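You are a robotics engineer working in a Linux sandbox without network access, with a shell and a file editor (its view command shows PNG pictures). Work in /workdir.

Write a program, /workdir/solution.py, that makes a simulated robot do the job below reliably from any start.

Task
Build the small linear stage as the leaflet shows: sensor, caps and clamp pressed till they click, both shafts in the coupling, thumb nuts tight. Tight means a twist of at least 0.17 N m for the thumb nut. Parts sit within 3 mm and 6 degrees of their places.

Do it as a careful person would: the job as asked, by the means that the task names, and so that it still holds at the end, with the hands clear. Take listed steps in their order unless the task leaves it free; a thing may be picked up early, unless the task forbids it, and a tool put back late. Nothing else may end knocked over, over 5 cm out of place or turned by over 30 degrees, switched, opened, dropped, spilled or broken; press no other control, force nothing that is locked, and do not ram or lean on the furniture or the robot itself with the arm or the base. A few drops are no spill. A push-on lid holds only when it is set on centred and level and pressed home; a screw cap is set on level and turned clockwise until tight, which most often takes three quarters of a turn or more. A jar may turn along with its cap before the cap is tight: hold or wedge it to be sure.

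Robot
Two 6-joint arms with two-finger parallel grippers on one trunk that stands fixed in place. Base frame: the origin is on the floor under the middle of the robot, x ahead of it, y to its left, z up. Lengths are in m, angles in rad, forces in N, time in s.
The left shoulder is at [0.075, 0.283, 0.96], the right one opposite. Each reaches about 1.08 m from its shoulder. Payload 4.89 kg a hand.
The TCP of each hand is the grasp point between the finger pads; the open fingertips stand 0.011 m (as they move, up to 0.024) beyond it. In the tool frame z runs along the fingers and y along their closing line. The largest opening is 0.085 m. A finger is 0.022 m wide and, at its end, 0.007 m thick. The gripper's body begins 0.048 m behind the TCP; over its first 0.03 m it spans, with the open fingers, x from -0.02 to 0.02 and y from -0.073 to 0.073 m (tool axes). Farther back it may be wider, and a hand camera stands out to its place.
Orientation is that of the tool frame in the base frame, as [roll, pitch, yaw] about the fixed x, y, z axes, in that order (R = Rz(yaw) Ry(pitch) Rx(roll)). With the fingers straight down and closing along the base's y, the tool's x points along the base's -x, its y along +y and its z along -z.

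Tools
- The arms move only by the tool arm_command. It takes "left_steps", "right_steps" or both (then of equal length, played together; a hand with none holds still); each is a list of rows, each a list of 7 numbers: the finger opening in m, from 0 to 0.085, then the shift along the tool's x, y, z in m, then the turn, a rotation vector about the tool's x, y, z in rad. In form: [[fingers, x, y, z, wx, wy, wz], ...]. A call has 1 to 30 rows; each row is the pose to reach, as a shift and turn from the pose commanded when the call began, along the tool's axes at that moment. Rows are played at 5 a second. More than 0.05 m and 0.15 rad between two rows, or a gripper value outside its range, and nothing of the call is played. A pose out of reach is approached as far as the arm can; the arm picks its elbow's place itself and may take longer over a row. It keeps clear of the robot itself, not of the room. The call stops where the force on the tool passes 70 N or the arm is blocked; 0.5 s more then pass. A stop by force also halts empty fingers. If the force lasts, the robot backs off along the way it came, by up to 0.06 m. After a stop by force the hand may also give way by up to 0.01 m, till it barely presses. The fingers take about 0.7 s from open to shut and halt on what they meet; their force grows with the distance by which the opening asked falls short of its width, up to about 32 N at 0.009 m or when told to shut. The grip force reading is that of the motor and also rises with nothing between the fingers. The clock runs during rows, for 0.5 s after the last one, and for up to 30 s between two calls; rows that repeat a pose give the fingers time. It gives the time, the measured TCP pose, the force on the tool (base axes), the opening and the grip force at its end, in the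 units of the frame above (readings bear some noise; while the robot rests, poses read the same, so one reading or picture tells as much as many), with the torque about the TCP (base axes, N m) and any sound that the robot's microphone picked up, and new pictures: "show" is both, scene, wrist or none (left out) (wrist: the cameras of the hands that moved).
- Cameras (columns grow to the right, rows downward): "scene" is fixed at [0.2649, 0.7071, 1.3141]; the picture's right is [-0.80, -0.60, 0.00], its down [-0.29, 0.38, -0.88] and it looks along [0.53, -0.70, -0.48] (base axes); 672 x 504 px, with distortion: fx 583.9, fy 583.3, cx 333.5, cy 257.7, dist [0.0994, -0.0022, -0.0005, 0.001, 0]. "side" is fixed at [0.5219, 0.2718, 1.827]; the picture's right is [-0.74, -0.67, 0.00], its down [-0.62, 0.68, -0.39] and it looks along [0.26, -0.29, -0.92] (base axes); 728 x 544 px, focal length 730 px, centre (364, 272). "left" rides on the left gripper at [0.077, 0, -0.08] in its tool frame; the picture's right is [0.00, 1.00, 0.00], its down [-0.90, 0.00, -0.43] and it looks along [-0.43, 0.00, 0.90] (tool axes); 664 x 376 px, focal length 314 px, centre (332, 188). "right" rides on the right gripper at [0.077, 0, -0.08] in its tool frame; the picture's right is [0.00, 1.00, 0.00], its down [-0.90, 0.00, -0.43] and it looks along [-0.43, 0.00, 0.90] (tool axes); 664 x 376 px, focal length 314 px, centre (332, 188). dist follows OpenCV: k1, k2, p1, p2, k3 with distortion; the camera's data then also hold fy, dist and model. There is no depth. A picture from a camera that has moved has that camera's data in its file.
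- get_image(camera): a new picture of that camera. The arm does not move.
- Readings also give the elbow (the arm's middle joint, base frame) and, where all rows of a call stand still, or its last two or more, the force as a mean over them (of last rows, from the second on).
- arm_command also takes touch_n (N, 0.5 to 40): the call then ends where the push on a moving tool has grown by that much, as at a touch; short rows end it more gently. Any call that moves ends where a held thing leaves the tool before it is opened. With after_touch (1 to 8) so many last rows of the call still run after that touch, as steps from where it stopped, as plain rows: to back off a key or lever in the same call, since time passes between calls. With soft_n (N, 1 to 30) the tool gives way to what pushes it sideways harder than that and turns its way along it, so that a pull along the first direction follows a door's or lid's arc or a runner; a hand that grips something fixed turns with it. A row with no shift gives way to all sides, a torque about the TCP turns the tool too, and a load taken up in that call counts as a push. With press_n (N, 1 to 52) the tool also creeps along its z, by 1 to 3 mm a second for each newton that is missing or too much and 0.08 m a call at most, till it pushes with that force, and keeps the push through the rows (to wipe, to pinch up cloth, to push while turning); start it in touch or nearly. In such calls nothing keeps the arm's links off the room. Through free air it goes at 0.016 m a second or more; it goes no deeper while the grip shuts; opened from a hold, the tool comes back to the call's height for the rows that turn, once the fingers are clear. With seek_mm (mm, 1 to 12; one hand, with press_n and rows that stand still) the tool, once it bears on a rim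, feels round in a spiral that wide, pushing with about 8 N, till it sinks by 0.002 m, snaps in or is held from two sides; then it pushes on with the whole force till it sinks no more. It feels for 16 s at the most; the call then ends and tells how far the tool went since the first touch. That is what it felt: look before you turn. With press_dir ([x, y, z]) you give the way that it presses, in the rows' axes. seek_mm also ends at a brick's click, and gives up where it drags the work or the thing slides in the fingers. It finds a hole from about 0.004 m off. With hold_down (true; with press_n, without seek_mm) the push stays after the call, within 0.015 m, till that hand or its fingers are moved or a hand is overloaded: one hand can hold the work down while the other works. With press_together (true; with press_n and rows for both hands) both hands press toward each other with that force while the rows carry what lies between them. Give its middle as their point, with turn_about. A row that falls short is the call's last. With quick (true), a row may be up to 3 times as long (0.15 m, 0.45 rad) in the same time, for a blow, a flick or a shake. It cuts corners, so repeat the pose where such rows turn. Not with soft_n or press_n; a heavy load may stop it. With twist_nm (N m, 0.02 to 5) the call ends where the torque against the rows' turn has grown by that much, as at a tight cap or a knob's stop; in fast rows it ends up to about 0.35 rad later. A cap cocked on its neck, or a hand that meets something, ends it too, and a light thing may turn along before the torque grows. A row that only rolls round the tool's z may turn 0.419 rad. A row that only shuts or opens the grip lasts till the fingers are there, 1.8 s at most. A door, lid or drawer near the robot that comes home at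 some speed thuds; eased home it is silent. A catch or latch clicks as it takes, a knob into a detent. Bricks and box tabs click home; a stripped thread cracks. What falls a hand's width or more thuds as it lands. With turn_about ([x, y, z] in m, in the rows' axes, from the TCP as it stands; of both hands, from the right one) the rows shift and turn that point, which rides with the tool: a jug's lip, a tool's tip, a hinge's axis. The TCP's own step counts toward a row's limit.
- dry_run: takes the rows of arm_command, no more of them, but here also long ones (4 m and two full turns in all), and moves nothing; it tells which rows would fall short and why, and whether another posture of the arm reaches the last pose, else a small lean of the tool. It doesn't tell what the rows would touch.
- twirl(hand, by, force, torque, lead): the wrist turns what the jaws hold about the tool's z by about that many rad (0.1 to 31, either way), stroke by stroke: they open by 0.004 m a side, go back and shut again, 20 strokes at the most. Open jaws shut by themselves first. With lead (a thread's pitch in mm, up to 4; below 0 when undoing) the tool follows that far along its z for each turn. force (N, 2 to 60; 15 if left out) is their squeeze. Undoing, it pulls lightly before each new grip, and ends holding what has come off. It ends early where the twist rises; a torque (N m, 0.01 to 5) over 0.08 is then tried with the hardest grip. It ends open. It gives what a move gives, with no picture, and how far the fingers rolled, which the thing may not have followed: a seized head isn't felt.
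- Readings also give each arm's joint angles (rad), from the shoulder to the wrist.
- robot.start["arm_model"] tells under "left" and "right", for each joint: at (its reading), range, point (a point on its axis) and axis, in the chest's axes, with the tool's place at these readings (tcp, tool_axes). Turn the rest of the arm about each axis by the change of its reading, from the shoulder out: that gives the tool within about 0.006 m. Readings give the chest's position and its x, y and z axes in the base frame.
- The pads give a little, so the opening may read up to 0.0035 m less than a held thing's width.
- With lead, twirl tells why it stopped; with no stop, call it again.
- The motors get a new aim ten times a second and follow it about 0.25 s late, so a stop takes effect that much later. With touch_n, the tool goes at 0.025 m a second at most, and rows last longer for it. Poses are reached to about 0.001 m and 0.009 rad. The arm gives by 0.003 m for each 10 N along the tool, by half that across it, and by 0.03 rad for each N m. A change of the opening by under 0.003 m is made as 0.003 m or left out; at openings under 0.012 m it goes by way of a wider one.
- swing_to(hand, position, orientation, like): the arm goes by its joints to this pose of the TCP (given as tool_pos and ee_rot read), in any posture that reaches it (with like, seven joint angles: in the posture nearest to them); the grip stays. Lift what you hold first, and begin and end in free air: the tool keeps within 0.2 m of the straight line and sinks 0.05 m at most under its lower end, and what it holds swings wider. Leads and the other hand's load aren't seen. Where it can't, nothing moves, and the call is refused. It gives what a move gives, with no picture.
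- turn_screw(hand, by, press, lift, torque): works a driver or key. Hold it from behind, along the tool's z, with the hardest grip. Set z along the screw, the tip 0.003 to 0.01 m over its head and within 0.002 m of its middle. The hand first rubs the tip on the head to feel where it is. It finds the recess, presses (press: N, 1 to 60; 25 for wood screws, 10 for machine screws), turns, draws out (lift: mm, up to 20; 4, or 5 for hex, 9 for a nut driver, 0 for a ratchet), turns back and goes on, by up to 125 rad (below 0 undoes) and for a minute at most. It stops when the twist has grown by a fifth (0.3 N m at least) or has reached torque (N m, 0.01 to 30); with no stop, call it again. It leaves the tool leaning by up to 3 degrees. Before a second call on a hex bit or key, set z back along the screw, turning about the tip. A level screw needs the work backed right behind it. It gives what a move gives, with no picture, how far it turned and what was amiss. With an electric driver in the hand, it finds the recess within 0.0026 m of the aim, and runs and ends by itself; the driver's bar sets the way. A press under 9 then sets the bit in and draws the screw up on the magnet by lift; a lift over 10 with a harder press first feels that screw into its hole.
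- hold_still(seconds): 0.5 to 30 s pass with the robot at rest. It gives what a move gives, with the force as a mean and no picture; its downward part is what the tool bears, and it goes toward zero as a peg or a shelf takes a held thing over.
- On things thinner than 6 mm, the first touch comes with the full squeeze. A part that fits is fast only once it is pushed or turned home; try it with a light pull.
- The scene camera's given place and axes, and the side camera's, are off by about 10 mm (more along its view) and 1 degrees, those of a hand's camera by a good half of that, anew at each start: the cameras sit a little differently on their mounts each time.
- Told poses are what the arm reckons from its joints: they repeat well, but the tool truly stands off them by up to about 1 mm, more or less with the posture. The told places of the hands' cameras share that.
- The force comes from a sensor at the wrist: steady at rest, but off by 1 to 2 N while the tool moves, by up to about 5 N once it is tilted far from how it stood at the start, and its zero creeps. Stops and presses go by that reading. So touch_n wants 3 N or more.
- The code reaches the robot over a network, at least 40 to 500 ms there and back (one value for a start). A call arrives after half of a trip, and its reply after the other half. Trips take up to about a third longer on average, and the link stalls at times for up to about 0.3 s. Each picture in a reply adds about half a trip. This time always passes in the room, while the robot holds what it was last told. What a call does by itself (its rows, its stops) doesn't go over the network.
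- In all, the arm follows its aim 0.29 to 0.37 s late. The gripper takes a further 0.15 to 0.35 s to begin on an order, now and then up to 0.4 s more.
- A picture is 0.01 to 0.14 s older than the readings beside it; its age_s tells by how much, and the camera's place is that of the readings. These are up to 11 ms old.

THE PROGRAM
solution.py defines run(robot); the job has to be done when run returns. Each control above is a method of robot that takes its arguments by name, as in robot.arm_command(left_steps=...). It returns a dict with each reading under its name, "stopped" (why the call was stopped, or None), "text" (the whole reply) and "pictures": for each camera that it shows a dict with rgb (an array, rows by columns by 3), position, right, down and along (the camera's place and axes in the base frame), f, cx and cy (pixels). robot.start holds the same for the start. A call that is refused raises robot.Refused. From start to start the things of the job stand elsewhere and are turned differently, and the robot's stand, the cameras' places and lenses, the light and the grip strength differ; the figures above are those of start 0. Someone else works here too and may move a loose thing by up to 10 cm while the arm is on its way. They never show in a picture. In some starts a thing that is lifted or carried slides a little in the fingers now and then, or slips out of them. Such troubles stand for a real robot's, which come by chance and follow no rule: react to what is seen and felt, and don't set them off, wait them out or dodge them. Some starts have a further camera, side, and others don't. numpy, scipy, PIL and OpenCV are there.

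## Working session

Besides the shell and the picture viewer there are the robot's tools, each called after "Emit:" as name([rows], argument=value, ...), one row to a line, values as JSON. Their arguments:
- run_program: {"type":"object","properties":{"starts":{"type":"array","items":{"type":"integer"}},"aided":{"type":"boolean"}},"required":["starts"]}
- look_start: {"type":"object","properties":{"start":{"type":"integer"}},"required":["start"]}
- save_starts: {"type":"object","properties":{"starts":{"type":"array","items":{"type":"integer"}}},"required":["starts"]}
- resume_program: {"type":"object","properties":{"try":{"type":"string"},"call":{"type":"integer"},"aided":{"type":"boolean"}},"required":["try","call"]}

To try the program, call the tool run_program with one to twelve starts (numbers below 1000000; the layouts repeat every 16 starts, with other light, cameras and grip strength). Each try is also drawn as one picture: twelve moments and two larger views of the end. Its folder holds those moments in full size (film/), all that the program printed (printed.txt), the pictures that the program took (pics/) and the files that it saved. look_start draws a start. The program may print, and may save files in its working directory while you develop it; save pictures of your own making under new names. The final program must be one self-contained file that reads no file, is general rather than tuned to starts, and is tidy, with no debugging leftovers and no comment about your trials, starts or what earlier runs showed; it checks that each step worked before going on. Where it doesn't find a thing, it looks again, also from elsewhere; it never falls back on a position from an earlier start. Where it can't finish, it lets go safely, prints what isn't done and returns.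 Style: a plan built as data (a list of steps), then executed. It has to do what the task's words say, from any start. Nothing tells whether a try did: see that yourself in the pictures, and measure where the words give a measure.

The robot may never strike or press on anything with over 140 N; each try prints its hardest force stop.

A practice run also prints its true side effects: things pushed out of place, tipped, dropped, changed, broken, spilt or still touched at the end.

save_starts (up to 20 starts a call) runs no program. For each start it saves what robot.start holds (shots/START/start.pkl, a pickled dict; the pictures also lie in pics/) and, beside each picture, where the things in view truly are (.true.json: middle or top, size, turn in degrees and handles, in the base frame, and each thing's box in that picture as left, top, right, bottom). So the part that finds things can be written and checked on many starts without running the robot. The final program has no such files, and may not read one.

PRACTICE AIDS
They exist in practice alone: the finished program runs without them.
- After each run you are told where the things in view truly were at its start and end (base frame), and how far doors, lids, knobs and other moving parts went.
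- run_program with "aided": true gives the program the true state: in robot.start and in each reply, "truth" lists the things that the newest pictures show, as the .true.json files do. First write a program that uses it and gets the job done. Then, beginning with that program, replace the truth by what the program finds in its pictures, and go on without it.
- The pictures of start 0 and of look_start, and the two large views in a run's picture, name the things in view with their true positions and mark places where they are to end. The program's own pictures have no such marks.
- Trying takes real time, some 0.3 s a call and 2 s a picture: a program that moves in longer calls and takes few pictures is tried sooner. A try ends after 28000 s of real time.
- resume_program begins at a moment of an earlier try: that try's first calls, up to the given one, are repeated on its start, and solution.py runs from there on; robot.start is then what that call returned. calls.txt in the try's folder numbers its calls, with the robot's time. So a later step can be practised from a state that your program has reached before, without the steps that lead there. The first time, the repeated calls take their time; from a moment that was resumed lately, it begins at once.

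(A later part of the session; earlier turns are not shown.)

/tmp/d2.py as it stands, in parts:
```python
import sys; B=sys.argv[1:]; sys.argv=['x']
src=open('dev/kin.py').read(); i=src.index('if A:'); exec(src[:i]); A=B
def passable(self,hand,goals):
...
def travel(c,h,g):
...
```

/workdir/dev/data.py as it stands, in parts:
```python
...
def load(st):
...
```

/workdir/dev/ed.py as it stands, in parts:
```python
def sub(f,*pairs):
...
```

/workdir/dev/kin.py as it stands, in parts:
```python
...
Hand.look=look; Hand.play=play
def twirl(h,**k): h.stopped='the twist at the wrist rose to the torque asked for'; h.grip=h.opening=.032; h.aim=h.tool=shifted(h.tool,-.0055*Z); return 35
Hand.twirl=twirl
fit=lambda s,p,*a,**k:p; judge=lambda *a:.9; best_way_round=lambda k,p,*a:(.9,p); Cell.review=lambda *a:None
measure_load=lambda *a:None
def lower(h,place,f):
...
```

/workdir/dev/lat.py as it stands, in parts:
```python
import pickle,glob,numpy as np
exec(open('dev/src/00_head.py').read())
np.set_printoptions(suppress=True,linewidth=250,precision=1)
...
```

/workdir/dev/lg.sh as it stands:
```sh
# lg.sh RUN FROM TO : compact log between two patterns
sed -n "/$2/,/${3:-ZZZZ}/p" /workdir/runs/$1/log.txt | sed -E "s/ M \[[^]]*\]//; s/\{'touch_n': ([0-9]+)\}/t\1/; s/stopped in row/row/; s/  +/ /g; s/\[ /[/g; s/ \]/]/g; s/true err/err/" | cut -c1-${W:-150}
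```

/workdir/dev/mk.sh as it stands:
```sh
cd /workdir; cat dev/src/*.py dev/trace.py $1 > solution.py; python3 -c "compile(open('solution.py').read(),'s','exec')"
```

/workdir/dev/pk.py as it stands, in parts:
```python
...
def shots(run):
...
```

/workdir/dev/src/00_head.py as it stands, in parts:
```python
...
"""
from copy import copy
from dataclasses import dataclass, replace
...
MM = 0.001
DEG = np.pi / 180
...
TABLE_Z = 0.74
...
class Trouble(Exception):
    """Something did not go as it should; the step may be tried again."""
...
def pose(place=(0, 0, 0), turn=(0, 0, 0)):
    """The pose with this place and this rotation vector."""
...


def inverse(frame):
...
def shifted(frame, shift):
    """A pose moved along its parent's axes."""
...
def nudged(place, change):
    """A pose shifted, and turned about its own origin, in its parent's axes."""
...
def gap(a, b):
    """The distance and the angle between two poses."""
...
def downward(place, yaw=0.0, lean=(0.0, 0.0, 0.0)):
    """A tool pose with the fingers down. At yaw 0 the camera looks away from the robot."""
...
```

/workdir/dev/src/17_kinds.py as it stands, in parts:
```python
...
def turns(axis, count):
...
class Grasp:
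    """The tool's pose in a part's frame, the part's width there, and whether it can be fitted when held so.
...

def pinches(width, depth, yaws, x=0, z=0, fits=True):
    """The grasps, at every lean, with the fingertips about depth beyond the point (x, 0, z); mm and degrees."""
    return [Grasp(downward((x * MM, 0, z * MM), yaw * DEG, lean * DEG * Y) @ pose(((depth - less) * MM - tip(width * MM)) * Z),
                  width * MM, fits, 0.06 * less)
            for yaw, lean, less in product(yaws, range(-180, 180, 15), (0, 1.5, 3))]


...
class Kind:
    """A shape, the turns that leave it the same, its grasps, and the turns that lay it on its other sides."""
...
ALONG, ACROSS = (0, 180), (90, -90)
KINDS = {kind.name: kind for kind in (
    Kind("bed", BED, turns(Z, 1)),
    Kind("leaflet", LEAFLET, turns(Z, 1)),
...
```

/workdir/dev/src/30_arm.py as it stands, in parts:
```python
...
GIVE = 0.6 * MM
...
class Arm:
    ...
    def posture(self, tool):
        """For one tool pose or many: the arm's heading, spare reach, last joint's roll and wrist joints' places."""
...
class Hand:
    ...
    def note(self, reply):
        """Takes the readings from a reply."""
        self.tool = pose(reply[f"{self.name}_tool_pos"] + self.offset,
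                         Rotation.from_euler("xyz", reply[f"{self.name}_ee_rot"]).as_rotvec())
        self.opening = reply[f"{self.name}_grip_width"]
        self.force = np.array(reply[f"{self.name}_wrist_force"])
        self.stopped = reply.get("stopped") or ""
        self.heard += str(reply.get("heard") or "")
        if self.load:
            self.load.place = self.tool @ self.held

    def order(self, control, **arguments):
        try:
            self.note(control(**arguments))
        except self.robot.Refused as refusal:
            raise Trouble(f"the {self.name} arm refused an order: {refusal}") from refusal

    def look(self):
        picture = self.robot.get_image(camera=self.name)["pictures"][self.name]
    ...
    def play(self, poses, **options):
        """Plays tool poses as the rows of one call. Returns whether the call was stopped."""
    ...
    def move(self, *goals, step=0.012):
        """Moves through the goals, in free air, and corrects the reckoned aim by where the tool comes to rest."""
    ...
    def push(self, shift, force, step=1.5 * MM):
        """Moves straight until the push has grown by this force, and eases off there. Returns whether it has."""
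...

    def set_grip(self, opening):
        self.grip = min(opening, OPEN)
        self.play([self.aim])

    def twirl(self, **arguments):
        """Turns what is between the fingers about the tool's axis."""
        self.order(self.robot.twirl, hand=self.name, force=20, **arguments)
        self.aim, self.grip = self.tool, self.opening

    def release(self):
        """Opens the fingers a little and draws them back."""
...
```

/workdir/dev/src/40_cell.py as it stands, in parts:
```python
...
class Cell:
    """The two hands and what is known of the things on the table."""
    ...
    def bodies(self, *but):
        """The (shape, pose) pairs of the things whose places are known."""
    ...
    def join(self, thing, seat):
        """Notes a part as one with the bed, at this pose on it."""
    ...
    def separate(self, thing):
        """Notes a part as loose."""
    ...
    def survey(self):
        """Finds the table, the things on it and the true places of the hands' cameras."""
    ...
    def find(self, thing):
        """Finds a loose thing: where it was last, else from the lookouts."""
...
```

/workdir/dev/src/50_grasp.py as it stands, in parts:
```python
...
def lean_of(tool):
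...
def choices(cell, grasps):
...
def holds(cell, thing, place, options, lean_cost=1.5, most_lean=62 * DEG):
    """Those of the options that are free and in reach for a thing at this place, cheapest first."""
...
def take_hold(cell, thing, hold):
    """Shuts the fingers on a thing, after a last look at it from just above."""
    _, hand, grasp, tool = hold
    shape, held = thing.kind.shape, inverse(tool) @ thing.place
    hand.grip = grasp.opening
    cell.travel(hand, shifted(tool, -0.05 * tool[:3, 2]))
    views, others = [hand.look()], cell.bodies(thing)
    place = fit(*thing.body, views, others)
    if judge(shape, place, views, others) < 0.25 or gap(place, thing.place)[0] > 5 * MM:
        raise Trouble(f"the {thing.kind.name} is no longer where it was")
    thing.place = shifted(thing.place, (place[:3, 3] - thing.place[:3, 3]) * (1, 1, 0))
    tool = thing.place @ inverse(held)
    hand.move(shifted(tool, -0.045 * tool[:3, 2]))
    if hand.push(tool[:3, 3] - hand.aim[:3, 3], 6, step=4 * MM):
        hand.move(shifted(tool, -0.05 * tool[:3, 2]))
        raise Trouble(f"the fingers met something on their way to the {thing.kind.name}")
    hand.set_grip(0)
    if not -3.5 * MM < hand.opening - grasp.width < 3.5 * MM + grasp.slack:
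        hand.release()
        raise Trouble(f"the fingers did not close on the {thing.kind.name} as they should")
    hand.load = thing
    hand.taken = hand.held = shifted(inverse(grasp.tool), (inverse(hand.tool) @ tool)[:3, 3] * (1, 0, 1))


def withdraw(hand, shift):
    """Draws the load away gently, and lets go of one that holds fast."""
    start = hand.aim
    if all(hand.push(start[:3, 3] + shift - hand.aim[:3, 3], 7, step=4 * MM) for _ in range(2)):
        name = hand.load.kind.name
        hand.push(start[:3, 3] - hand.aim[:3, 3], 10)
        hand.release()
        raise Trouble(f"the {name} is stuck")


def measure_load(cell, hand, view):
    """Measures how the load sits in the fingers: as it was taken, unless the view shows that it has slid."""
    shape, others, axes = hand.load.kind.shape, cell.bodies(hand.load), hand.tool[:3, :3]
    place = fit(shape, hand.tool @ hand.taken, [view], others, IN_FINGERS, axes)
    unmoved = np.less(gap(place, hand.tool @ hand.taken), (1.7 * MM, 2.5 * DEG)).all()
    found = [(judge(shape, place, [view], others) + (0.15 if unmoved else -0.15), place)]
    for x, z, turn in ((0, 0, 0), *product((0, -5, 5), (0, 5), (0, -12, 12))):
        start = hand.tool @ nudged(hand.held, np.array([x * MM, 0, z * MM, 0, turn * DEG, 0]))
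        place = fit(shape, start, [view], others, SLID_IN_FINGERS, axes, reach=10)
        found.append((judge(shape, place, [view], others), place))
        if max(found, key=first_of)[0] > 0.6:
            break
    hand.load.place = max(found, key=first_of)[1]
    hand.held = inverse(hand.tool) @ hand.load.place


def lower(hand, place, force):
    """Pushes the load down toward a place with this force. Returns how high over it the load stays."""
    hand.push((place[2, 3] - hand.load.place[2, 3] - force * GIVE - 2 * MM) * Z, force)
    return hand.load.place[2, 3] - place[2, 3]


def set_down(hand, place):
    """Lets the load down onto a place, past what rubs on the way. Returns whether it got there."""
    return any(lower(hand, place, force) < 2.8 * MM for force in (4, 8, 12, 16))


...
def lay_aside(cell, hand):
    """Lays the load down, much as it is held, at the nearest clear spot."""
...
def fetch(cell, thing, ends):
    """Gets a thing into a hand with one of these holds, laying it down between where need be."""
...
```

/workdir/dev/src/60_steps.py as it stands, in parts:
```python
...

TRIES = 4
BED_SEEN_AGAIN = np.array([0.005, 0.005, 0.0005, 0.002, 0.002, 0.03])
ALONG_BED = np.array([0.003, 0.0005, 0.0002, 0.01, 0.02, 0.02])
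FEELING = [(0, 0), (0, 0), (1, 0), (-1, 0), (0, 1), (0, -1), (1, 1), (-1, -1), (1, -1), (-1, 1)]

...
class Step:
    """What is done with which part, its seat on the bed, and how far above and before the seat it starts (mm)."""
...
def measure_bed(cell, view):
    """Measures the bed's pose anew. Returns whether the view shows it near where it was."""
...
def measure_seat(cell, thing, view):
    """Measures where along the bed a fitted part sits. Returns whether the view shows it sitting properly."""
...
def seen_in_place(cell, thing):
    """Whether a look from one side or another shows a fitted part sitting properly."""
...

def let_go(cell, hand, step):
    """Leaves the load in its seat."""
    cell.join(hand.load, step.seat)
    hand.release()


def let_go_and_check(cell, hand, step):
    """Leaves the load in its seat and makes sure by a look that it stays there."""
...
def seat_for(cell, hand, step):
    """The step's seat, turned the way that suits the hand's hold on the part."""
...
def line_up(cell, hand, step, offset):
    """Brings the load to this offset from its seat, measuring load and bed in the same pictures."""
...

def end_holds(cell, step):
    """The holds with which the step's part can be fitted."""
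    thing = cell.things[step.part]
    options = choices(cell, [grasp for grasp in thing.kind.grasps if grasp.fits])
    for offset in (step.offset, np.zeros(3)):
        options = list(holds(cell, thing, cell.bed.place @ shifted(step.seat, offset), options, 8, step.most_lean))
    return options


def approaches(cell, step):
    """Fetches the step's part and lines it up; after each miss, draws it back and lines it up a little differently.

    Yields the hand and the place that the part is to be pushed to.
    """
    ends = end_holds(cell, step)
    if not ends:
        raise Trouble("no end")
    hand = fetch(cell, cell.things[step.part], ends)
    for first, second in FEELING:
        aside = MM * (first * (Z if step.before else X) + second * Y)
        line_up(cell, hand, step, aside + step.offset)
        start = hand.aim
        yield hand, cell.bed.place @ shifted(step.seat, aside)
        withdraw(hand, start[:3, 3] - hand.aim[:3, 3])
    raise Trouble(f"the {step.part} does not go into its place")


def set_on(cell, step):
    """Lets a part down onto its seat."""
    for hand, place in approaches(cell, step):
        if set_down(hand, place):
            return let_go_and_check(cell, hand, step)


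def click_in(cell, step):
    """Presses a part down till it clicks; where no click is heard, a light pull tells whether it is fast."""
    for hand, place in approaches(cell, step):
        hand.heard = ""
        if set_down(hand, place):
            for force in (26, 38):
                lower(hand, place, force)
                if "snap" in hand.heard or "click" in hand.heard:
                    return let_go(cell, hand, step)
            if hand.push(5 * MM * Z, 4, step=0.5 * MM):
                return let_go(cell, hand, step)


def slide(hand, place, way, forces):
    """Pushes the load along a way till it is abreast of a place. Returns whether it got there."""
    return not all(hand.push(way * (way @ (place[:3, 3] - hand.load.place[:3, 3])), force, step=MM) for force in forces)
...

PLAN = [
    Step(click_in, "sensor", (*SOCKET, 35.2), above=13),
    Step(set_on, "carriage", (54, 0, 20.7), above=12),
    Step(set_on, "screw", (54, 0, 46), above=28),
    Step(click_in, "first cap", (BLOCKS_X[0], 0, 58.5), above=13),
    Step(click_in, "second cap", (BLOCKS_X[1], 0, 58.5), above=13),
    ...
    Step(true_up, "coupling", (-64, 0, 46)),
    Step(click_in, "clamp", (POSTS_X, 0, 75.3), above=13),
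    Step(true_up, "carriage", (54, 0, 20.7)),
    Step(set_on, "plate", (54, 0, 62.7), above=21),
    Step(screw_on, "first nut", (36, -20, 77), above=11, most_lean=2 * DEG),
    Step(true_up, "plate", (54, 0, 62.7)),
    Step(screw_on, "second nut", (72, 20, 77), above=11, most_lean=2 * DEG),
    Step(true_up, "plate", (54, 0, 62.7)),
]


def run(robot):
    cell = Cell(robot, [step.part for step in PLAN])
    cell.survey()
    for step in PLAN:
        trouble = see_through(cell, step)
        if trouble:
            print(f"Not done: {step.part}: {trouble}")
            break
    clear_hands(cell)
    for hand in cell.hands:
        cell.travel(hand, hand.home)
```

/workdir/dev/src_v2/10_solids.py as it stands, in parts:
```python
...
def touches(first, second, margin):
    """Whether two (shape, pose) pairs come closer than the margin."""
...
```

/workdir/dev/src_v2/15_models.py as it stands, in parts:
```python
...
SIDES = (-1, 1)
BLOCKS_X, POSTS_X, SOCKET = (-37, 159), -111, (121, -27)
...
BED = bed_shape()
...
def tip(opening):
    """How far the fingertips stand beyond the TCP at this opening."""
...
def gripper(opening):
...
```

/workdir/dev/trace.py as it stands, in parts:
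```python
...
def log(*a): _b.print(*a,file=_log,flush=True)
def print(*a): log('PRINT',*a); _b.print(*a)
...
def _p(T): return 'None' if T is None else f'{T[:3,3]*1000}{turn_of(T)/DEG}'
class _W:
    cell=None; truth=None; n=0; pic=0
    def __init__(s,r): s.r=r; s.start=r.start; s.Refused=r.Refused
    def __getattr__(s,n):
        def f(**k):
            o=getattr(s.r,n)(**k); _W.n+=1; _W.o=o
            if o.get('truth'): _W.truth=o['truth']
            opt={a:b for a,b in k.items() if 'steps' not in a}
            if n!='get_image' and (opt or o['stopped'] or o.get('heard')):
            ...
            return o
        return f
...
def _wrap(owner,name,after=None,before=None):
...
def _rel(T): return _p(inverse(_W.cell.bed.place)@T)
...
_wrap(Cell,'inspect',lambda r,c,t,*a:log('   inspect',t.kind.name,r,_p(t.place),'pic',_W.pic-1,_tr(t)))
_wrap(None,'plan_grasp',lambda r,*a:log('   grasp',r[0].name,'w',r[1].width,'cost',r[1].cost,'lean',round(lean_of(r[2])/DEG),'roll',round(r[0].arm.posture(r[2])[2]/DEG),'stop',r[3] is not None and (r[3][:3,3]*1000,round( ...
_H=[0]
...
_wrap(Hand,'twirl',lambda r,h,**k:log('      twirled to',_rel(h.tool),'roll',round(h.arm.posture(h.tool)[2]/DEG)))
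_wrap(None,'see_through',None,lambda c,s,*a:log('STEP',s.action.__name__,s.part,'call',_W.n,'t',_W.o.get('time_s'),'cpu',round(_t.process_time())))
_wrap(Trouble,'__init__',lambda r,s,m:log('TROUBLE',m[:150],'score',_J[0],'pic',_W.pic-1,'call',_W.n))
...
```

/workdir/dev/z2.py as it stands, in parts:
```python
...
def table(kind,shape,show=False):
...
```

```bash
cd /workdir; python3 - <<'EOF'
exec(open('dev/ed.py').read())
sub('17_kinds.py',('def pinches(width, depth, yaws, x=0, z=0, fits=True):','def pinches(width, depth, yaws, x=0, y=0, z=0, fits=True, cost=0.0):'),('point (x, 0, z)','point (x, y, z)'),
('''    return [Grasp(downward((x * MM, 0, z * MM), yaw * DEG, lean * DEG * Y) @ pose(((depth - less) * MM - tip(width * MM)) * Z),
                  width * MM, fits, 0.06 * less)
''','''    point, ahead = np.array([x, y, z]) * MM, depth * MM - tip(width * MM)
    return [Grasp(downward(point, yaw * DEG, lean * DEG * Y) @ pose((ahead - less * MM) * Z), width * MM, fits,
                  cost + 0.06 * less)
'''),
('KINDS = {kind','''BED_GRASPS = sum([pinches(76, 4, ALONG, x=x, z=10, cost=abs(x) / 500) for x in (-158, -64, -12, 0, 115, 136)]
                 + [pinches(16, 4, ACROSS, x=x, y=14 * s, z=34, cost=1 + abs(x) / 500) for x in BLOCKS_X for s in SIDES], [])
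KINDS = {kind'''),('Kind("bed", BED, turns(Z, 1)),','Kind("bed", BED, turns(Z, 1), BED_GRASPS),'))
sub('60_steps.py',('''def end_holds(cell, step):
    """The holds with which the step's part can be fitted."""''','''def end_holds(cell, step, bed):
    """The holds with which the step's part can be fitted to the bed at this pose."""'''),
('thing, cell.bed.place @ shifted(step.seat, offset), options','thing, bed @ shifted(step.seat, offset), options'),
('def approaches(','''def draw_bed_nearer(cell, step):
    """Slides the bed across the table, as little as will bring the step's seat well into reach."""
    bed, shape, others = cell.bed, cell.bed.kind.shape, cell.bodies(cell.bed)
    cell.find(bed)
    grasps = [grasp for grasp in bed.kind.grasps if not touches((gripper(grasp.opening), grasp.tool), (shape, pose()), MM)]
    starts, origin = list(holds(cell, bed, bed.place, choices(cell, grasps))), bed.place
    changes = [np.array([x * MM, y * MM, 0, 0, 0, turn * DEG])
               for x, y, turn in product(range(-15, -160, -15), (0, -25, 25), (0, -8, 8, -16, 16))]
    for change in sorted(changes, key=lambda change: np.linalg.norm(change[:3]) + 0.2 * abs(change[5])):
        goal = nudged(origin, change)
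        if any(touches((shape, nudged(origin, share * change)), body, share * 8 * MM)
               for share in np.linspace(1, 0.2, 5) for body in others):
            continue
        end = next(holds(cell, bed, goal, starts), None)
        bed.place = shifted(goal, 0.012 * X)
        enough, bed.place = end and end_holds(cell, step, bed.place), origin
        if enough:
            take_hold(cell, bed, end._replace(tool=origin @ end.grasp.tool))
            end.hand.move(end.tool, step=3 * MM)
            end.hand.release()
            return cell.find(bed)
    raise Trouble(f"no hand gets at the place of the {step.part}")


def approaches('''),
('''    ends = end_holds(cell, step)
    if not ends:
        raise Trouble("no end")
    hand = fetch(cell, cell.things[step.part], ends)
''','''    if not end_holds(cell, step, cell.bed.place):
        draw_bed_nearer(cell, step)
    hand = fetch(cell, cell.things[step.part], end_holds(cell, step, cell.bed.place))
'''))
s=open('dev/src/60_steps.py').read().replace('end_holds(cell, step, cell.bed.place)','end_holds(cell, step)').replace('end_holds(cell, step, bed.place)','end_holds(cell, step)').replace('def end_holds(cell, step, bed)','def end_holds(cell, step)').replace(' to the bed at this pose."""','."""').replace('thing, bed @ shifted(step.seat, offset), options','thing, cell.bed.place @ shifted(step.seat, offset), options')
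open('dev/src/60_steps.py','w').write(s)
EOF
export OMP_NUM_THREADS=1; (for i in 15 40 42 50; do python3 /tmp/d2.py $i $((i+1)) .1; done > /tmp/k0 2>&1 & for i in 52 63 72 74; do python3 /tmp/d2.py $i $((i+1)) .1; done > /tmp/k1 2>&1; wait); cat /tmp/k0 /tmp/k1 | cut -c1-220
```

```text
15 [835.  27.] -119 sensR15 sensR0 carrR0 screR0 capR0* capL0 capR30 capR0 coupL0 bedL0 motoL0 clamL0 platL0 nutR0 nutR0 {'rows': 1554} 13 s
40 [847.  15.] -91 sensR0 carrR0 screL7*[askew 8 cant -7] screR0 capR0* capL0 capR0 coupL0 motoL0 clamL0 platL15 nutR0 bedL0 nutR15 nutR0 {'rows': 1733} 12 s
42 [ 868. -139.] -98 sensR15 carrR0 screR0 capR0 capR15 capR0 coupR15 bedR0 motoL15 clamL30 clamL15 platL0 platR0 nutR0 nutR0 {'rows': 1660} 11 s
50 [866.  -5.] -94 sensR0 carrR0 screR0 capR15 capR0 coupL15 motoL0 clamL0 platL0 platR15 nutR45 nutR0 bedL0 nutR0 {'rows': 1642} 12 s
52 [855. -51.] -76 sensR0 carrR0 screR0 capR0* capL0 capR45*[askew 32 cant -0] capR0 coupL21 coupL15 motoL0 clamL15 clamL0 platL0 platR0 nutR0 bedL0 nutR0 {'rows': 1785} 15 s
63 [835.  27.] -119 sensR15 sensR0 carrR0 screR0 capR0 capL0 capR15 capR0 coupL15 bedL0 motoL0 clamL0 platL0 nutR0 nutR0 {'rows': 1511} 13 s
72 [850. -53.] -75 sensR0 carrR0 screL0 screR0 capR15 capR0 coupL21 coupL15 motoL0 clamL0 platL0 platR0 nutR0 bedR0 nutR0 {'rows': 1595} 12 s
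74 [ 915. -143.] -88 sensR0 carrR0 screR0 capR15 capR15* capR0 coupL0* coupR15 bedR0 motoL30 clamL45*[askew 22 cant 0] clamR15 platL0 platR0 nutR0 nutR0 {'rows': 1744} 12 s
```

```bash
cd /workdir; W=260 sh dev/lg.sh 011_start2 "STEP screw_on first" "STEP screw_on second" | head -40; grep -n "twirl\|'by'" runs/011_start2/log.txt | cut -c1-330;  W=170 sh dev/lg.sh 011_start2 "STEP click_in sensor" "STEP set_on carr" | head -90
```

```text
STEP screw_on first nut call 275 t None cpu 56
 inspect nut True [730.4 -181.3 747.9][0. -0. 12.5] pic 70 | err [-0.6 0.7 -1.1] tilt 0 on bed [164.3 -108.8 9.]
 grasp right w 0.022 cost 0.0 lean 0 roll 4 stop False
 load pic 72 score 0.68 d [0.3 -0.1 0.] [-0. -0.3 -0.] w 0.0211 | err [-0.6 0.5 -1.2] tilt 0 on bed [36.3 -19.3 110.]
 bed True 0.69 d [0. -0.5 0.5][-0. 0. 0.1] | err [-0.4 0.8 -1.4] tilt 0
 load pic 73 score 0.69 d [0.2 -0.1 -0.1] [-0. -0.5 -0.] w 0.0211 | err [-1.2 0.8 -1.3] tilt 0 on bed [36.4 -18.3 88.]
 bed True 0.66 d [-0.2 -0.1 -0.3][-0.1 -0. -0.] | err [-0.5 1. -1.7] tilt 0
 # 289 r t4 F [0.3, -0.9, 0.8] w 0.0211 row 5 touch 
 at [36.4 -19.9 83.4][-0.1 0.3 105.1]
 # 290 r {'hand': 'right', 'force': 20, 'by': 31, 'torque': 0.25, 'lead': 1.0} F [0.6, -0.4, 0.3] w 0.0323 None {'fingers rolled': 18.326, 'strokes': 7}
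 twirled to [37.2 -19.3 102.1][69.6 165.9 -0.3] roll -150
 # 291 r {'hand': 'right', 'force': 20, 'by': 31, 'torque': 0.25, 'lead': 1.0} F [0.3, -0.1, 0.1] w 0.0323 None {'fingers rolled': 15.708, 'strokes': 6}
 twirled to [37.6 -19.9 99.8][69.1 165.6 0.5] roll -150
 # 292 r {'hand': 'right', 'force': 20, 'by': 31, 'torque': 0.25, 'lead': 1.0} F [0.2, -0.3, 0.2] w 0.0323 the twist at the wrist rose to the torque asked for {'fingers rolled': 1.85, 'strokes': 3}
 twirled to [37.5 -20.1 100.][-93.1 153.5 0.] roll -42
STEP true_up plate call 294 t 752.5 cpu 60
 bed True 0.67 d [0.4 0.2 0.4][0. 0.3 0.2] | err [-0.3 0.6 -1.3] tilt 0
 SEATED plate True 0.58 [55.1 0. 62.7] pic 74 | carriage[55. 0.1 20.5] screw[55. 0.2 46.] coupling[-64. 0.2 45.] motor[-117.1 -0.3 46.] plate[55. 0.1 63.] nut[37.3 -20.3 77.]
STEP screw_on second nut call 296 t None cpu 61
209:      # 290 r {'hand': 'right', 'force': 20, 'by': 31, 'torque': 0.25, 'lead': 1.0} F [0.6, -0.4, 0.3] M [0.08, 0.09, -0.01] w 0.0323 None {'fingers rolled': 18.326, 'strokes': 7}
210:      twirled to [ 37.2 -19.3 102.1][ 69.6 165.9  -0.3] roll -150
211:      # 291 r {'hand': 'right', 'force': 20, 'by': 31, 'torque': 0.25, 'lead': 1.0} F [0.3, -0.1, 0.1] M [0.02, 0.04, -0.02] w 0.0323 None {'fingers rolled': 15.708, 'strokes': 6}
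212:      twirled to [ 37.6 -19.9  99.8][ 69.1 165.6   0.5] roll -150
213:      # 292 r {'hand': 'right', 'force': 20, 'by': 31, 'torque': 0.25, 'lead': 1.0} F [0.2, -0.3, 0.2] M [0.05, 0.04, 0.01] w 0.0323 the twist at the wrist rose to the torque asked for {'fingers rolled': 1.85, 'strokes': 3}
214:      twirled to [ 37.5 -20.1 100. ][-93.1 153.5   0. ] roll -42
STEP click_in sensor call 18 t None cpu 26
 inspect sensor True [867.2 -260.1 755.3][0. 0. 95.9] pic 9 | err [-0.8 0.9 0.3] tilt 0 on bed [248. 25.4 15.]
 grasp right w 0.014 cost 0.0 lean 0 roll 4 stop False
 load pic 11 score 0.79 d [-0.1 -0.1 0.2] [-0.1 -0.3 0.] w 0.014 | err [-1.7 -0. -0.3] tilt 0 on bed [120.1 -27.2 115.]
 bed True 0.73 d [-0.2 0. -1.1][0. 0. -0.1] | err [-0.8 0.8 -1.4] tilt 0
 load pic 12 score 0.77 d [0.1 -0.2 -0.] [0. 0.1 -0.] w 0.014 | err [-1.6 0.1 0.6] tilt 0 on bed [120.1 -27.2 46.]
 bed True 0.55 d [-0.2 -0.1 -0.1][0. 0. 0.1] | err [-1. 1. -1.5] tilt 0
 # 33 r t4 F [-0.4, -0.2, 0.8] w 0.014 row 7 touch 
 at [120.7 -27.2 43.][0.2 0. 0.3]
 # 34 r t8 F [-0.3, -0.1, 1.1] w 0.014 row 5 touch 
 at [120.7 -27.3 43.][0.2 0. 0.3]
 # 35 r t12 F [0.1, -0.1, 0.4] w 0.014 row 6 touch 
 at [120.7 -27.2 43.][0.2 0. 0.3]
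 # 36 r t16 F [-2.2, -0.8, 1.6] w 0.014 row 7 touch 
 at [120.7 -27.3 43.][0.1 0. 0.2]
 load pic 13 score 0.76 d [0.1 -0.2 -0.] [0. 0.1 -0.1] w 0.014 | err [-1.3 0.1 -0.] tilt 0 on bed [120.2 -26.2 46.]
 bed True 0.54 d [0.2 0.5 0.1][0. 0. 0.1] | err [-0.5 0.8 -1.4] tilt 0
 load pic 14 score 0.78 d [0.1 -0.2 -0.] [-0. 0.1 -0.] w 0.014 | err [-1.5 -0.6 -0.2] tilt 0 on bed [120.2 -25.2 46.]
 bed True 0.54 d [-0. 0. -0.][0. 0. 0.] | err [-0.5 0.8 -1.4] tilt 0
 # 42 r t4 F [-0.1, 0.1, 0.6] w 0.014 row 6 touch 
 at [120.8 -27. 43.4][0. 0. 0.1]
 # 43 r t8 F [-0.4, -0.2, 1.2] w 0.014 row 5 touch 
 at [120.7 -27.1 43.2][0. 0. 0.1]
 # 44 r t12 F [0.0, -0.2, 1.2] w 0.014 row 6 touch 
 at [120.7 -27.2 43.1][0. 0. 0.1]
 # 45 r t16 F [0.5, -0.2, 0.9] w 0.014 row 8 touch 
 at [120.7 -27.3 43.1][0. 0. 0.1]
 load pic 15 score 0.77 d [0.1 -0.2 -0.] [0. 0.1 -0.1] w 0.014 | err [-1.9 0.5 0.4] tilt 0 on bed [120.2 -26.2 46.]
 bed True 0.55 d [-0.2 -0.3 -0.1][0. -0. -0.] | err [-0.7 1. -1.4] tilt 0
 # 49 r t4 F [-0.5, 0.0, 0.5] w 0.014 row 6 touch 
 at [122.2 -27.1 43.3][0. 0. -0.3]
 # 50 r t8 F [-0.6, 0.0, 1.2] w 0.014 row 4 touch 
 at [122.1 -27.2 43.2][0. 0. -0.3]
 # 51 r t12 F [-0.3, 0.0, 0.6] w 0.014 row 6 touch 
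 at [122. -27.2 43.1][-0.1 0. -0.3]
 # 52 r t16 F [-0.3, 0.1, 0.2] w 0.014 row 7 touch 
 at [121.9 -27.4 42.9][-0.1 0. -0.3]
 load pic 16 score 0.77 d [0.1 -0.2 -0.] [0. 0.1 -0.1] w 0.014 | err [-1.1 -0.3 0.2] tilt 0 on bed [121.2 -26.2 46.]
 bed True 0.52 d [0.2 0.2 -0.][0. 0. -0.] | err [-0.5 0.8 -1.5] tilt 0
 # 56 r t4 F [0.3, -0.7, 0.3] w 0.014 row 6 touch 
 at [120.5 -26.8 43.7][-0. 0. -0.3]
 # 57 r t8 F [0.3, -0.9, 0.4] w 0.014 row 5 touch 
 at [120.7 -26.7 43.4][-0. 0. -0.3]
 # 58 r t12 F [0.3, -0.9, 0.6] w 0.014 row 6 touch 
 at [120.7 -26.6 43.4][-0. 0. -0.3]
 # 59 r t16 F [0.5, -0.6, 0.9] w 0.014 row 7 touch 
 at [120.8 -26.7 43.4][-0. 0. -0.3]
 load pic 17 score 0.75 d [0.1 -0.2 -0.] [0. 0.1 -0.1] w 0.014 | err [-1.6 0.4 -0.1] tilt 0 on bed [120.2 -26.2 46.]
 bed True 0.53 d [-0. 0.1 0.][0. -0. 0.1] | err [-0.4 0.9 -1.4] tilt 0
 # 63 r t4 F [-0.3, 0.1, 0.9] w 0.014 row 6 touch 
 at [121.2 -26.4 44.1][-0.1 0. 0.1]
 # 64 r t8 F [-0.3, 0.1, 1.0] w 0.014 row 5 touch 
 at [121.1 -26.5 43.9][-0.1 0. 0.1]
 # 65 r t12 F [-0.4, 0.1, 0.9] w 0.014 row 6 touch 
 at [121.1 -26.4 44.][-0.1 0. 0.1]
 # 66 r t16 F [-0.5, -0.1, 1.6] w 0.014 row 7 touch 
 at [121. -26.6 43.8][-0.1 0. 0.1]
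 load pic 18 score 0.75 d [0.1 -0.2 -0.] [0. 0.2 -0.1] w 0.014 | err [-1.1 0.1 0.] tilt 0 on bed [120.2 -26.2 45.]
 bed True 0.53 d [0. -0.1 -0.2][0. 0. -0.] | err [-0.5 0.8 -1.7] tilt 0
 # 70 r t4 F [0.1, -0.2, 1.6] w 0.014 row 10 touch 
 at [121.2 -27.8 38.3][-0.1 0. 0.1]
 # 71 r t8 F [-0.2, -0.3, 1.7] w 0.014 row 5 touch 
 at [121.2 -27.7 38.3][-0.1 0. 0.1]
 # 72 r t12 F [-0.2, -0.5, 2.1] w 0.014 row 6 touch 
 at [121.2 -27.6 38.2][-0.1 0. 0.1]
 # 73 r t16 F [0.6, -1.0, -1.8] w 0.014 row 8 touch {'heard': 'snap'}
 at [121.4 -27.8 37.1][-0.4 -0. 0.1]
 # 74 r t26 F [-0.2, -0.6, 2.1] w 0.014 row 12 touch 
 at [121.4 -27.7 37.][-0.1 0. 0.]
STEP set_on carriage call 76 t 146.6 cpu 29
```

```bash
cd /workdir; cat dev/pk.py; python3 - <<'EOF'
import sys; sys.argv=['x']
exec(open('dev/pk.py').read())
S=shots('011_start2')
for t in S[74]['truth']: print(t)
EOF
ls runs/011_start2; tail -12 runs/011_start2/calls.txt | cut -c1-250
```

```text
import pickle
exec(open('dev/data.py').read())
def shots(run):
    out=[]; f=open(f'runs/{run}/shots.pk','rb')
    while True:
        try: out.append(pickle.load(f))
        except Exception: break
    return out
def view_of(s):
    h=FH(s['hand']); h.mount=s['mount']; h.table_colour=s['colour']
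    p=dict(s['pic']); p['rgb']=cv2.imdecode(p['rgb'],1)
    return View(h,p,s['tool'],s['opening'])
def bodies_of(s,*but):
    return [(KINDS[n.split()[-1]].shape,p) for n,(p,seat) in s['things'].items() if p is not None and n not in but]
if __name__=='__main__' and len(sys.argv)>2:
    S=shots(sys.argv[1]); ims=[]
    raw='raw' in sys.argv
    for i in sys.argv[2:]:
        if i=='raw': continue
        s=S[int(i)]; v=view_of(s); ims.append(draw(v,[] if raw else bodies_of(s),2))
        cv2.putText(ims[-1],f"{i} {s['tag']} call {s['call']}",(10,30),0,1,(0,255,255),2)
    c=1 if len(ims)==1 else 2
    mont(ims,'dev/m1.png',c,1328 if c==1 else 900,752 if c==1 else 510)
{'name': 'stage bed', 'centre': [0.834, -0.014, 0.778], 'size': [0.342, 0.076, 0.076], 'yaw': -88.0, 'tilt': 0, 'foot_top_z': [0.74, 0.816]}
{'name': 'small carriage', 'centre': [0.836, -0.069, 0.787], 'size': [0.05, 0.056, 0.053], 'yaw': 93.0, 'tilt': 0, 'foot_top_z': [0.761, 0.814]}
{'name': 'lead screw', 'centre': [0.836, -0.066, 0.786], 'size': [0.232, 0.022, 0.022], 'yaw': -88.0, 'tilt': 0, 'foot_top_z': [0.775, 0.797]}
{'name': 'shaft coupling', 'centre': [0.832, 0.05, 0.785], 'size': [0.021, 0.021, 0.03], 'yaw': 3.0, 'tilt': 90, 'foot_top_z': [0.772, 0.798]}
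{'name': 'stepper motor', 'centre': [0.83, 0.095, 0.786], 'size': [0.084, 0.042, 0.042], 'yaw': -87.0, 'tilt': 0, 'foot_top_z': [0.765, 0.807]}
{'name': 'stage plate', 'centre': [0.836, -0.069, 0.803], 'size': [0.09, 0.058, 0.01], 'yaw': 93.0, 'tilt': 0, 'foot_top_z': [0.798, 0.808]}
{'name': 'limit sensor', 'centre': [0.812, -0.135, 0.775], 'size': [0.014, 0.012, 0.03], 'yaw': -88.0, 'tilt': 0, 'foot_top_z': [0.76, 0.79]}
{'name': 'bearing cap', 'centre': [0.84, -0.172, 0.799], 'size': [0.016, 0.042, 0.016], 'yaw': -88.0, 'tilt': 0, 'foot_top_z': [0.791, 0.807]}
{'name': 'bearing cap', 'centre': [0.833, 0.023, 0.799], 'size': [0.016, 0.042, 0.016], 'yaw': -88.0, 'tilt': 0, 'foot_top_z': [0.791, 0.807]}
{'name': 'motor clamp', 'centre': [0.83, 0.097, 0.815], 'size': [0.016, 0.06, 0.016], 'yaw': 92.0, 'tilt': 0, 'foot_top_z': [0.807, 0.823]}
{'name': 'thumb nut', 'centre': [1.082, -0.311, 0.749], 'size': [0.022, 0.022, 0.018], 'yaw': 148.0, 'tilt': 0, 'foot_top_z': [0.74, 0.758]}
{'name': 'thumb nut', 'centre': [0.815, -0.052, 0.817], 'size': [0.022, 0.022, 0.018], 'yaw': 21.0, 'tilt': 0, 'foot_top_z': [0.808, 0.826]}
{'name': 'leaflet', 'centre': [1.031, -0.06, 0.873], 'size': [0.42, 0.193, 0.265], 'yaw': -93.0, 'tilt': 0, 'foot_top_z': [0.74, 1.005]}
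{'name': 'parts rest', 'centre': [0.825, 0.331, 0.748], 'size': [0.19, 0.11, 0.016], 'yaw': -80.0, 'tilt': 0, 'foot_top_z': [0.74, 0.756]}
calls.txt
film
film.png
log.txt
pics
printed.txt
shots.pk
solution.py
303 776.1 s arm_command
304 777.6 s arm_command
305 779.8 s arm_command
306 784.9 s arm_command
307 785.0 s get_image
308 786.5 s arm_command
309 789.3 s arm_command
310 790.6 s arm_command
311 792.1 s arm_command
312 797.8 s arm_command
313 799.9 s arm_command
314 801.8 s arm_command
```

```bash
cd /workdir; cat > /tmp/e.py <<'EOF'
exec(open('dev/ed.py').read())
sub('30_arm.py',('''        try:
            self.note(control(**arguments))
        except self.robot.Refused as refusal:
            raise Trouble(f"the {self.name} arm refused an order: {refusal}") from refusal
''','''        try:
            reply = control(**arguments)
        except self.robot.Refused as refusal:
            raise Trouble(f"the {self.name} arm refused an order: {refusal}") from refusal
        self.note(reply)
        return reply
'''),('''        """Turns what is between the fingers about the tool's axis."""
        self.order(self.robot.twirl, hand=self.name, force=20, **arguments)
        self.aim, self.grip = self.tool, self.opening
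''','''        """Turns what is between the fingers about the tool's axis. Returns how far the fingers rolled."""
        reply = self.order(self.robot.twirl, hand=self.name, force=20, **arguments)
        self.aim, self.grip = self.tool, self.opening
        return reply["fingers rolled"]
'''),('        self.force = np.array(reply[f"{self.name}_wrist_force"])\n',''))
sub('50_grasp.py',('''    hand.load.place = max(found, key=first_of)[1]
''','''    hand.load.place = max([(0.3, hand.tool @ hand.held), *found], key=first_of)[1]
'''),('''    hand.move(shifted(tool, -0.045 * tool[:3, 2]))
    if hand.push(tool[:3, 3] - hand.aim[:3, 3], 6, step=4 * MM):
        hand.move(shifted(tool, -0.05 * tool[:3, 2]))
        raise Trouble(f"the fingers met something on their way to the {thing.kind.name}")
    hand.set_grip(0)
    if not -3.5 * MM < hand.opening - grasp.width < 3.5 * MM + grasp.slack:
        hand.release()
''','''    hand.move(shifted(tool, -0.045 * tool[:3, 2]))
    if hand.edge_to(tool[:3, 3], 6):
        hand.set_grip(0)
    if not -3.5 * MM < hand.opening - grasp.width < 3.5 * MM + grasp.slack or hand.grip:
        grasp.cost += 0.3
        hand.release()
'''),('''    start = hand.aim
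    if all(hand.push(start[:3, 3] + shift - hand.aim[:3, 3], 7, step=4 * MM) for _ in range(2)):
        name = hand.load.kind.name
        hand.push(start[:3, 3] - hand.aim[:3, 3], 10)
''','''    start, name = hand.aim[:3, 3], hand.load.kind.name
    if not hand.edge_to(start + shift, 7):
        hand.edge_to(start, 10)
'''))
sub('30_arm.py',('    def set_grip(','''    def edge_to(self, point, force):
        """Moves straight to a point, unless something resists with this force twice. Returns whether it got there."""
        return not all(self.push(point - self.aim[:3, 3], force, step=4 * MM) for _ in range(2))

    def set_grip('''))
s=open('dev/src/60_steps.py').read()
a=s.index('def approaches(')
s=s[:a]+'''def approaches(cell, step):
    """Fetches the step's part and lines it up; after each miss, draws it back and lines it up a little differently.

    Yields the hand and the place that the part is to be pushed to.
    """
    thing = cell.things[step.part]
    if thing.seat is not None and seen_in_place(cell, thing):
        return
    cell.separate(thing)
    while not end_holds(cell, step):
        draw_bed_nearer(cell, step)
    hand = fetch(cell, thing, end_holds(cell, step))
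    for first, second in FEELING:
        across = (seat_for(cell, hand, step) @ inverse(hand.held))[:3, 1]
        aside = 0.9 * MM * (first * (Z if step.before else np.cross(across, Z)) + second * across)
        line_up(cell, hand, step, aside + step.offset)
        start = hand.aim
        yield hand, cell.bed.place @ shifted(step.seat, aside)
        withdraw(hand, start[:3, 3] - hand.aim[:3, 3])
    raise Trouble(f"the {step.part} does not go into its place")


def set_on(cell, step):
    """Lets a part down onto its seat."""
    for hand, place in approaches(cell, step):
        if set_down(hand, place) and held_in_place(cell, hand, step):
            return let_go_and_check(cell, hand, step)


def click_in(cell, step):
    """Presses a part down till it clicks; where no click is heard, a light pull tells whether it is fast."""
    for hand, place in approaches(cell, step):
        hand.heard = ""
        if set_down(hand, place):
            for force in (26, 38):
                lower(hand, place, force)
                if "snap" in hand.heard or "click" in hand.heard:
                    return let_go(cell, hand, step.seat)
            if holds_fast(hand):
                return let_go_and_check(cell, hand, step)


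def slide(hand, place, way, forces):
    """Pushes the load along a way till it is abreast of a place. Returns how far short of it the load stays."""
    all(hand.push(way * (way @ (place[:3, 3] - hand.load.place[:3, 3])), force, step=MM) for force in forces)
    return way @ (place[:3, 3] - hand.load.place[:3, 3])


def slide_on(cell, step):
    """Lets a part down to the height of the screw and slides it along the bed onto the shaft."""
    for hand, place in approaches(cell, step):
        if slide(hand, place, -Z, (6, 12, 18)) < 1.5 * MM:
            start = hand.aim
            if slide(hand, place, cell.bed.place[:3, 0], (3, 4, 5, 5)) < 2 * MM and held_in_place(cell, hand, step):
                return let_go_and_check(cell, hand, step)
            hand.move(start, step=2 * MM)


def true_up(cell, step):
    """Slides a fitted part along the bed to its place, if it has wandered off."""
    thing = cell.things[step.part]
    for _ in range(TRIES):
        cell.join(thing, step.seat)
        if not seen_in_place(cell, thing):
            break
        off = step.seat[0, 3] - thing.seat[0, 3]
        if abs(off) < 1.3 * MM:
            return
        cell.separate(thing)
        options = choices(cell, [grasp for grasp in thing.kind.grasps if grasp.fits])
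        for hold in islice(holds(cell, thing, thing.place, options, 15), 1):
            take_hold(cell, thing, hold)
            hold.hand.push(off * cell.bed.place[:3, 0], 5, step=0.5 * MM)
            let_go(cell, hold.hand, step.seat)
    raise Trouble(f"the {step.part} does not sit in its place")


def start_thread(cell, step):
    """Sets a thumb nut on its stud and turns it till a light pull shows that the thread has taken."""
    for hand, place in approaches(cell, step):
        if 3 * MM < lower(hand, place, 4) < 9 * MM:
            nut, angle = hand.aim @ hand.held, hand.arm.posture(hand.aim)[2] + 155 * DEG
            rows = [nut @ pose(-1.5 * MM * Z, -share * angle * Z) @ inverse(hand.held) for share in np.linspace(0, 1, 27)]
            hand.play([*rows, shifted(rows[-1], MM * Z)], twist_nm=0.1)
            seat = inverse(cell.bed.place) @ hand.load.place
            if holds_fast(hand):
                return let_go(cell, hand, seat)


def tighten(cell, step):
    """Turns a thumb nut down till it is tight."""
    thing = cell.things[step.part]
    place = cell.bed.place @ thing.seat
    for _, hand, grasp, tool in islice(holds(cell, thing, place, choices(cell, thing.kind.grasps), 15, step.most_lean), 1):
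        hand.grip = grasp.opening
        cell.travel(hand, shifted(tool, 0.03 * Z))
        if hand.edge_to(tool[:3, 3], 6):
            for _ in range(6):
                if hand.twirl(by=31, torque=TWIST, lead=1.0) < 0.6 and "torque asked" in hand.stopped:
                    cell.join(thing, step.seat)
                    hand.release()
                    if measure_seat(cell, thing, hand.look()) or seen_in_place(cell, thing):
                        return
                    raise Trouble(f"the {step.part} is not down on the plate")
        hand.release()
    raise Trouble(f"the {step.part} does not get tight")


# ---------------------------------------------------------------- the plan

def clear_hands(cell):
    """Lays down whatever is held, on a clear spot of the table."""
    for hand in cell.hands:
        if hand.load is cell.bed:
            hand.release()
        elif hand.load:
            lay_aside(cell, hand)


def see_through(cell, step):
    """Tries a step, afresh after each trouble, till it is done."""
    for tries in range(1, TRIES + 1):
        try:
            if tries > 1 or cell.bed.place is None:
                cell.find(cell.bed)
            clear_hands(cell)
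            return step.action(cell, step)
        except Trouble:
            if tries == TRIES:
                raise


def retire(cell):
    """Lets go of what is held, where it is borne, and takes the hands clear."""
    with suppress(Trouble):
        clear_hands(cell)
    for hand in cell.hands:
        with suppress(Trouble):
            if hand.load:
                hand.push((TABLE_Z - hand.aim[2, 3]) * Z, 4)
                hand.release()
            cell.travel(hand, hand.home)


'''+s[s.index('PLAN = ['):s.index('def run(')]+'''def run(robot):
    cell = Cell(robot, [step.part for step in PLAN])
    steps = list(PLAN)
    try:
        cell.survey()
        while steps:
            see_through(cell, steps[0])
            steps.pop(0)
        print("The linear stage is built.")
    except Trouble as trouble:
        print(f"Stopped: {trouble}. Not done:", ", ".join(f"{step.part} ({step.action.__name__})" for step in steps))
    retire(cell)
'''
open('dev/src/60_steps.py','w').write(s)
sub('00_head.py',('from copy import','from contextlib import suppress\nfrom copy import'))
sub('60_steps.py',('''def let_go(cell, hand, step):
    """Leaves the load in its seat."""
    cell.join(hand.load, step.seat)
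''','''def held_in_place(cell, hand, step):
    """Whether a look shows the load in its seat."""
    view = hand.look()
    measure_bed(cell, view)
    measure_load(cell, hand, view)
    return np.less(hand.load.kind.gap(hand.load.place, cell.bed.place @ step.seat), (3.5 * MM, 4 * DEG)).all()


def holds_fast(hand):
    """Whether the load withstands a light pull."""
    return all(hand.push(7 * MM * Z, force, step=0.5 * MM) for force in (4, 5))


def let_go(cell, hand, seat):
    """Leaves the load in this seat."""
    cell.join(hand.load, seat)
'''),('''    let_go(cell, hand, step)
    if not (meas''','''    let_go(cell, hand, step.seat)
    if not (meas'''),
('TRIES = 4\n','TRIES = 6\nTWIST = 0.25\n'),
('[(0, 0), (0, 0), (1, 0), (-1, 0), (0, 1), (0, -1), (1, 1), (-1, -1), (1, -1), (-1, 1)]','[(0, 0), (1, 0), (-1, 0), (0, 0), (0, 1), (0, -1), (1, 1), (-1, -1), (1, -1), (-1, 1), (2, 0), (-2, 0)]'),
('''    Step(click_in, "clamp"''','''    Step(true_up, "motor", (-116, 0, 46)),
    Step(click_in, "clamp"'''),
('''    Step(screw_on, "first nut", (36, -20, 77), above=11, most_lean=2 * DEG),
''','''    Step(start_thread, "first nut", (36, -20, 77), above=11, most_lean=2 * DEG),
    Step(tighten, "first nut", (36, -20, 77), most_lean=4 * DEG),
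'''),('''    Step(screw_on, "second nut", (72, 20, 77), above=11, most_lean=2 * DEG),
    Step(true_up, "plate", (54, 0, 62.7)),
''','''    Step(start_thread, "second nut", (72, 20, 77), above=11, most_lean=2 * DEG),
    Step(tighten, "second nut", (72, 20, 77), most_lean=4 * DEG),
    Step(true_up, "plate", (54, 0, 62.7)),
    Step(true_up, "coupling", (-64, 0, 46)),
'''))
sub('50_grasp.py',('''    return any(lower(hand, place, force) < 2.8 * MM for force in (4, 8, 12, 16))
''','''    heights = [np.inf, np.inf]
    for force in (4, 8, 12, 16):
        heights.append(lower(hand, place, force))
        if heights[-1] < 2.8 * MM or heights[-1] > heights[-3] - 0.6 * MM:
            break
    return heights[-1] < 4.2 * MM
'''))
sub('50_grasp.py',('force * GIVE - 2 * MM','force * GIVE - 4 * MM'))
t=open('dev/trace.py').read()
t=t.replace("""log('   grasp',r[0].name,'w',r[1].width,'cost',r[1].cost,'lean',round(lean_of(r[2])/DEG),'roll',round(r[0].arm.posture(r[2])[2]/DEG),'stop',r[3] is not None and (r[3][:3,3]*1000,round(lean_of(r[3])/DEG))))""",
"""log('   grasp',r[0].hand.name,'w',r[0].grasp.width,'cost',round(r[0].grasp.cost,2),'lean',round(lean_of(r[0].tool)/DEG),'roll',round(r[0].hand.arm.posture(r[0].tool)[2]/DEG),'spare',round(r[0].hand.arm.posture(r[0].tool)[1]*1000),'stop',r[1] is not None and f'{r[1][:3,3]*1000} {round(lean_of(r[1])/DEG)}'))
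_wrap(None,'draw_bed_nearer',lambda r,c,s:log('   DRAWN bed',_p(c.bed.place)),lambda c,s:log('   DRAW bed',_p(c.bed.place)))
_wrap(None,'held_in_place',lambda r,c,h,s:log('   held_in_place',r,_rel(h.load.place),'spare',round(h.arm.posture(h.tool)[1]*1000)))""")
t=t.replace("'t',_W.o.get('time_s')","'t',_W.t").replace("cell=None; truth=None;","t=0; cell=None; truth=None;").replace("_W.o=o\n","_W.o=o; _W.t=o.get('time_s') or _W.t\n")
open('dev/trace.py','w').write(t)
k=open('dev/kin.py').read()
k=k.replace("return 35\n","return 0\n").replace("measure_load=lambda *a:None","measure_load=lambda *a:None; holds_fast=lambda h:True")
open('dev/kin.py','w').write(k)
EOF
python3 /tmp/e.py; export OMP_NUM_THREADS=1; (python3 /tmp/d2.py 0 2 & python3 /tmp/d2.py 15 16; wait); sh dev/mk.sh
```

```text
0 [881. -32.] -92 sensR0 carrR0 screR0 capR15 capR15 capR0 coupL15 motoL0 clamL0 platL0 platR0 nutR0 nutR0 {'rows': 1654} 8 s
15 [835.  27.] -119 sensR15 sensR0 carrR0 screR0 capR0* capL0 capR30 capR0 coupL0 bedL0 motoL0 clamL0 platL0 nutR0 nutR0 {'rows': 1730} 12 s
1 [817.  39.] -79 sensR0 carrR0 screL0 capR15* capL0 capR0 coupL0 motoL0 clamL30* clamL0 platL0 nutR0 nutR0 {'rows': 1603} 11 s
```

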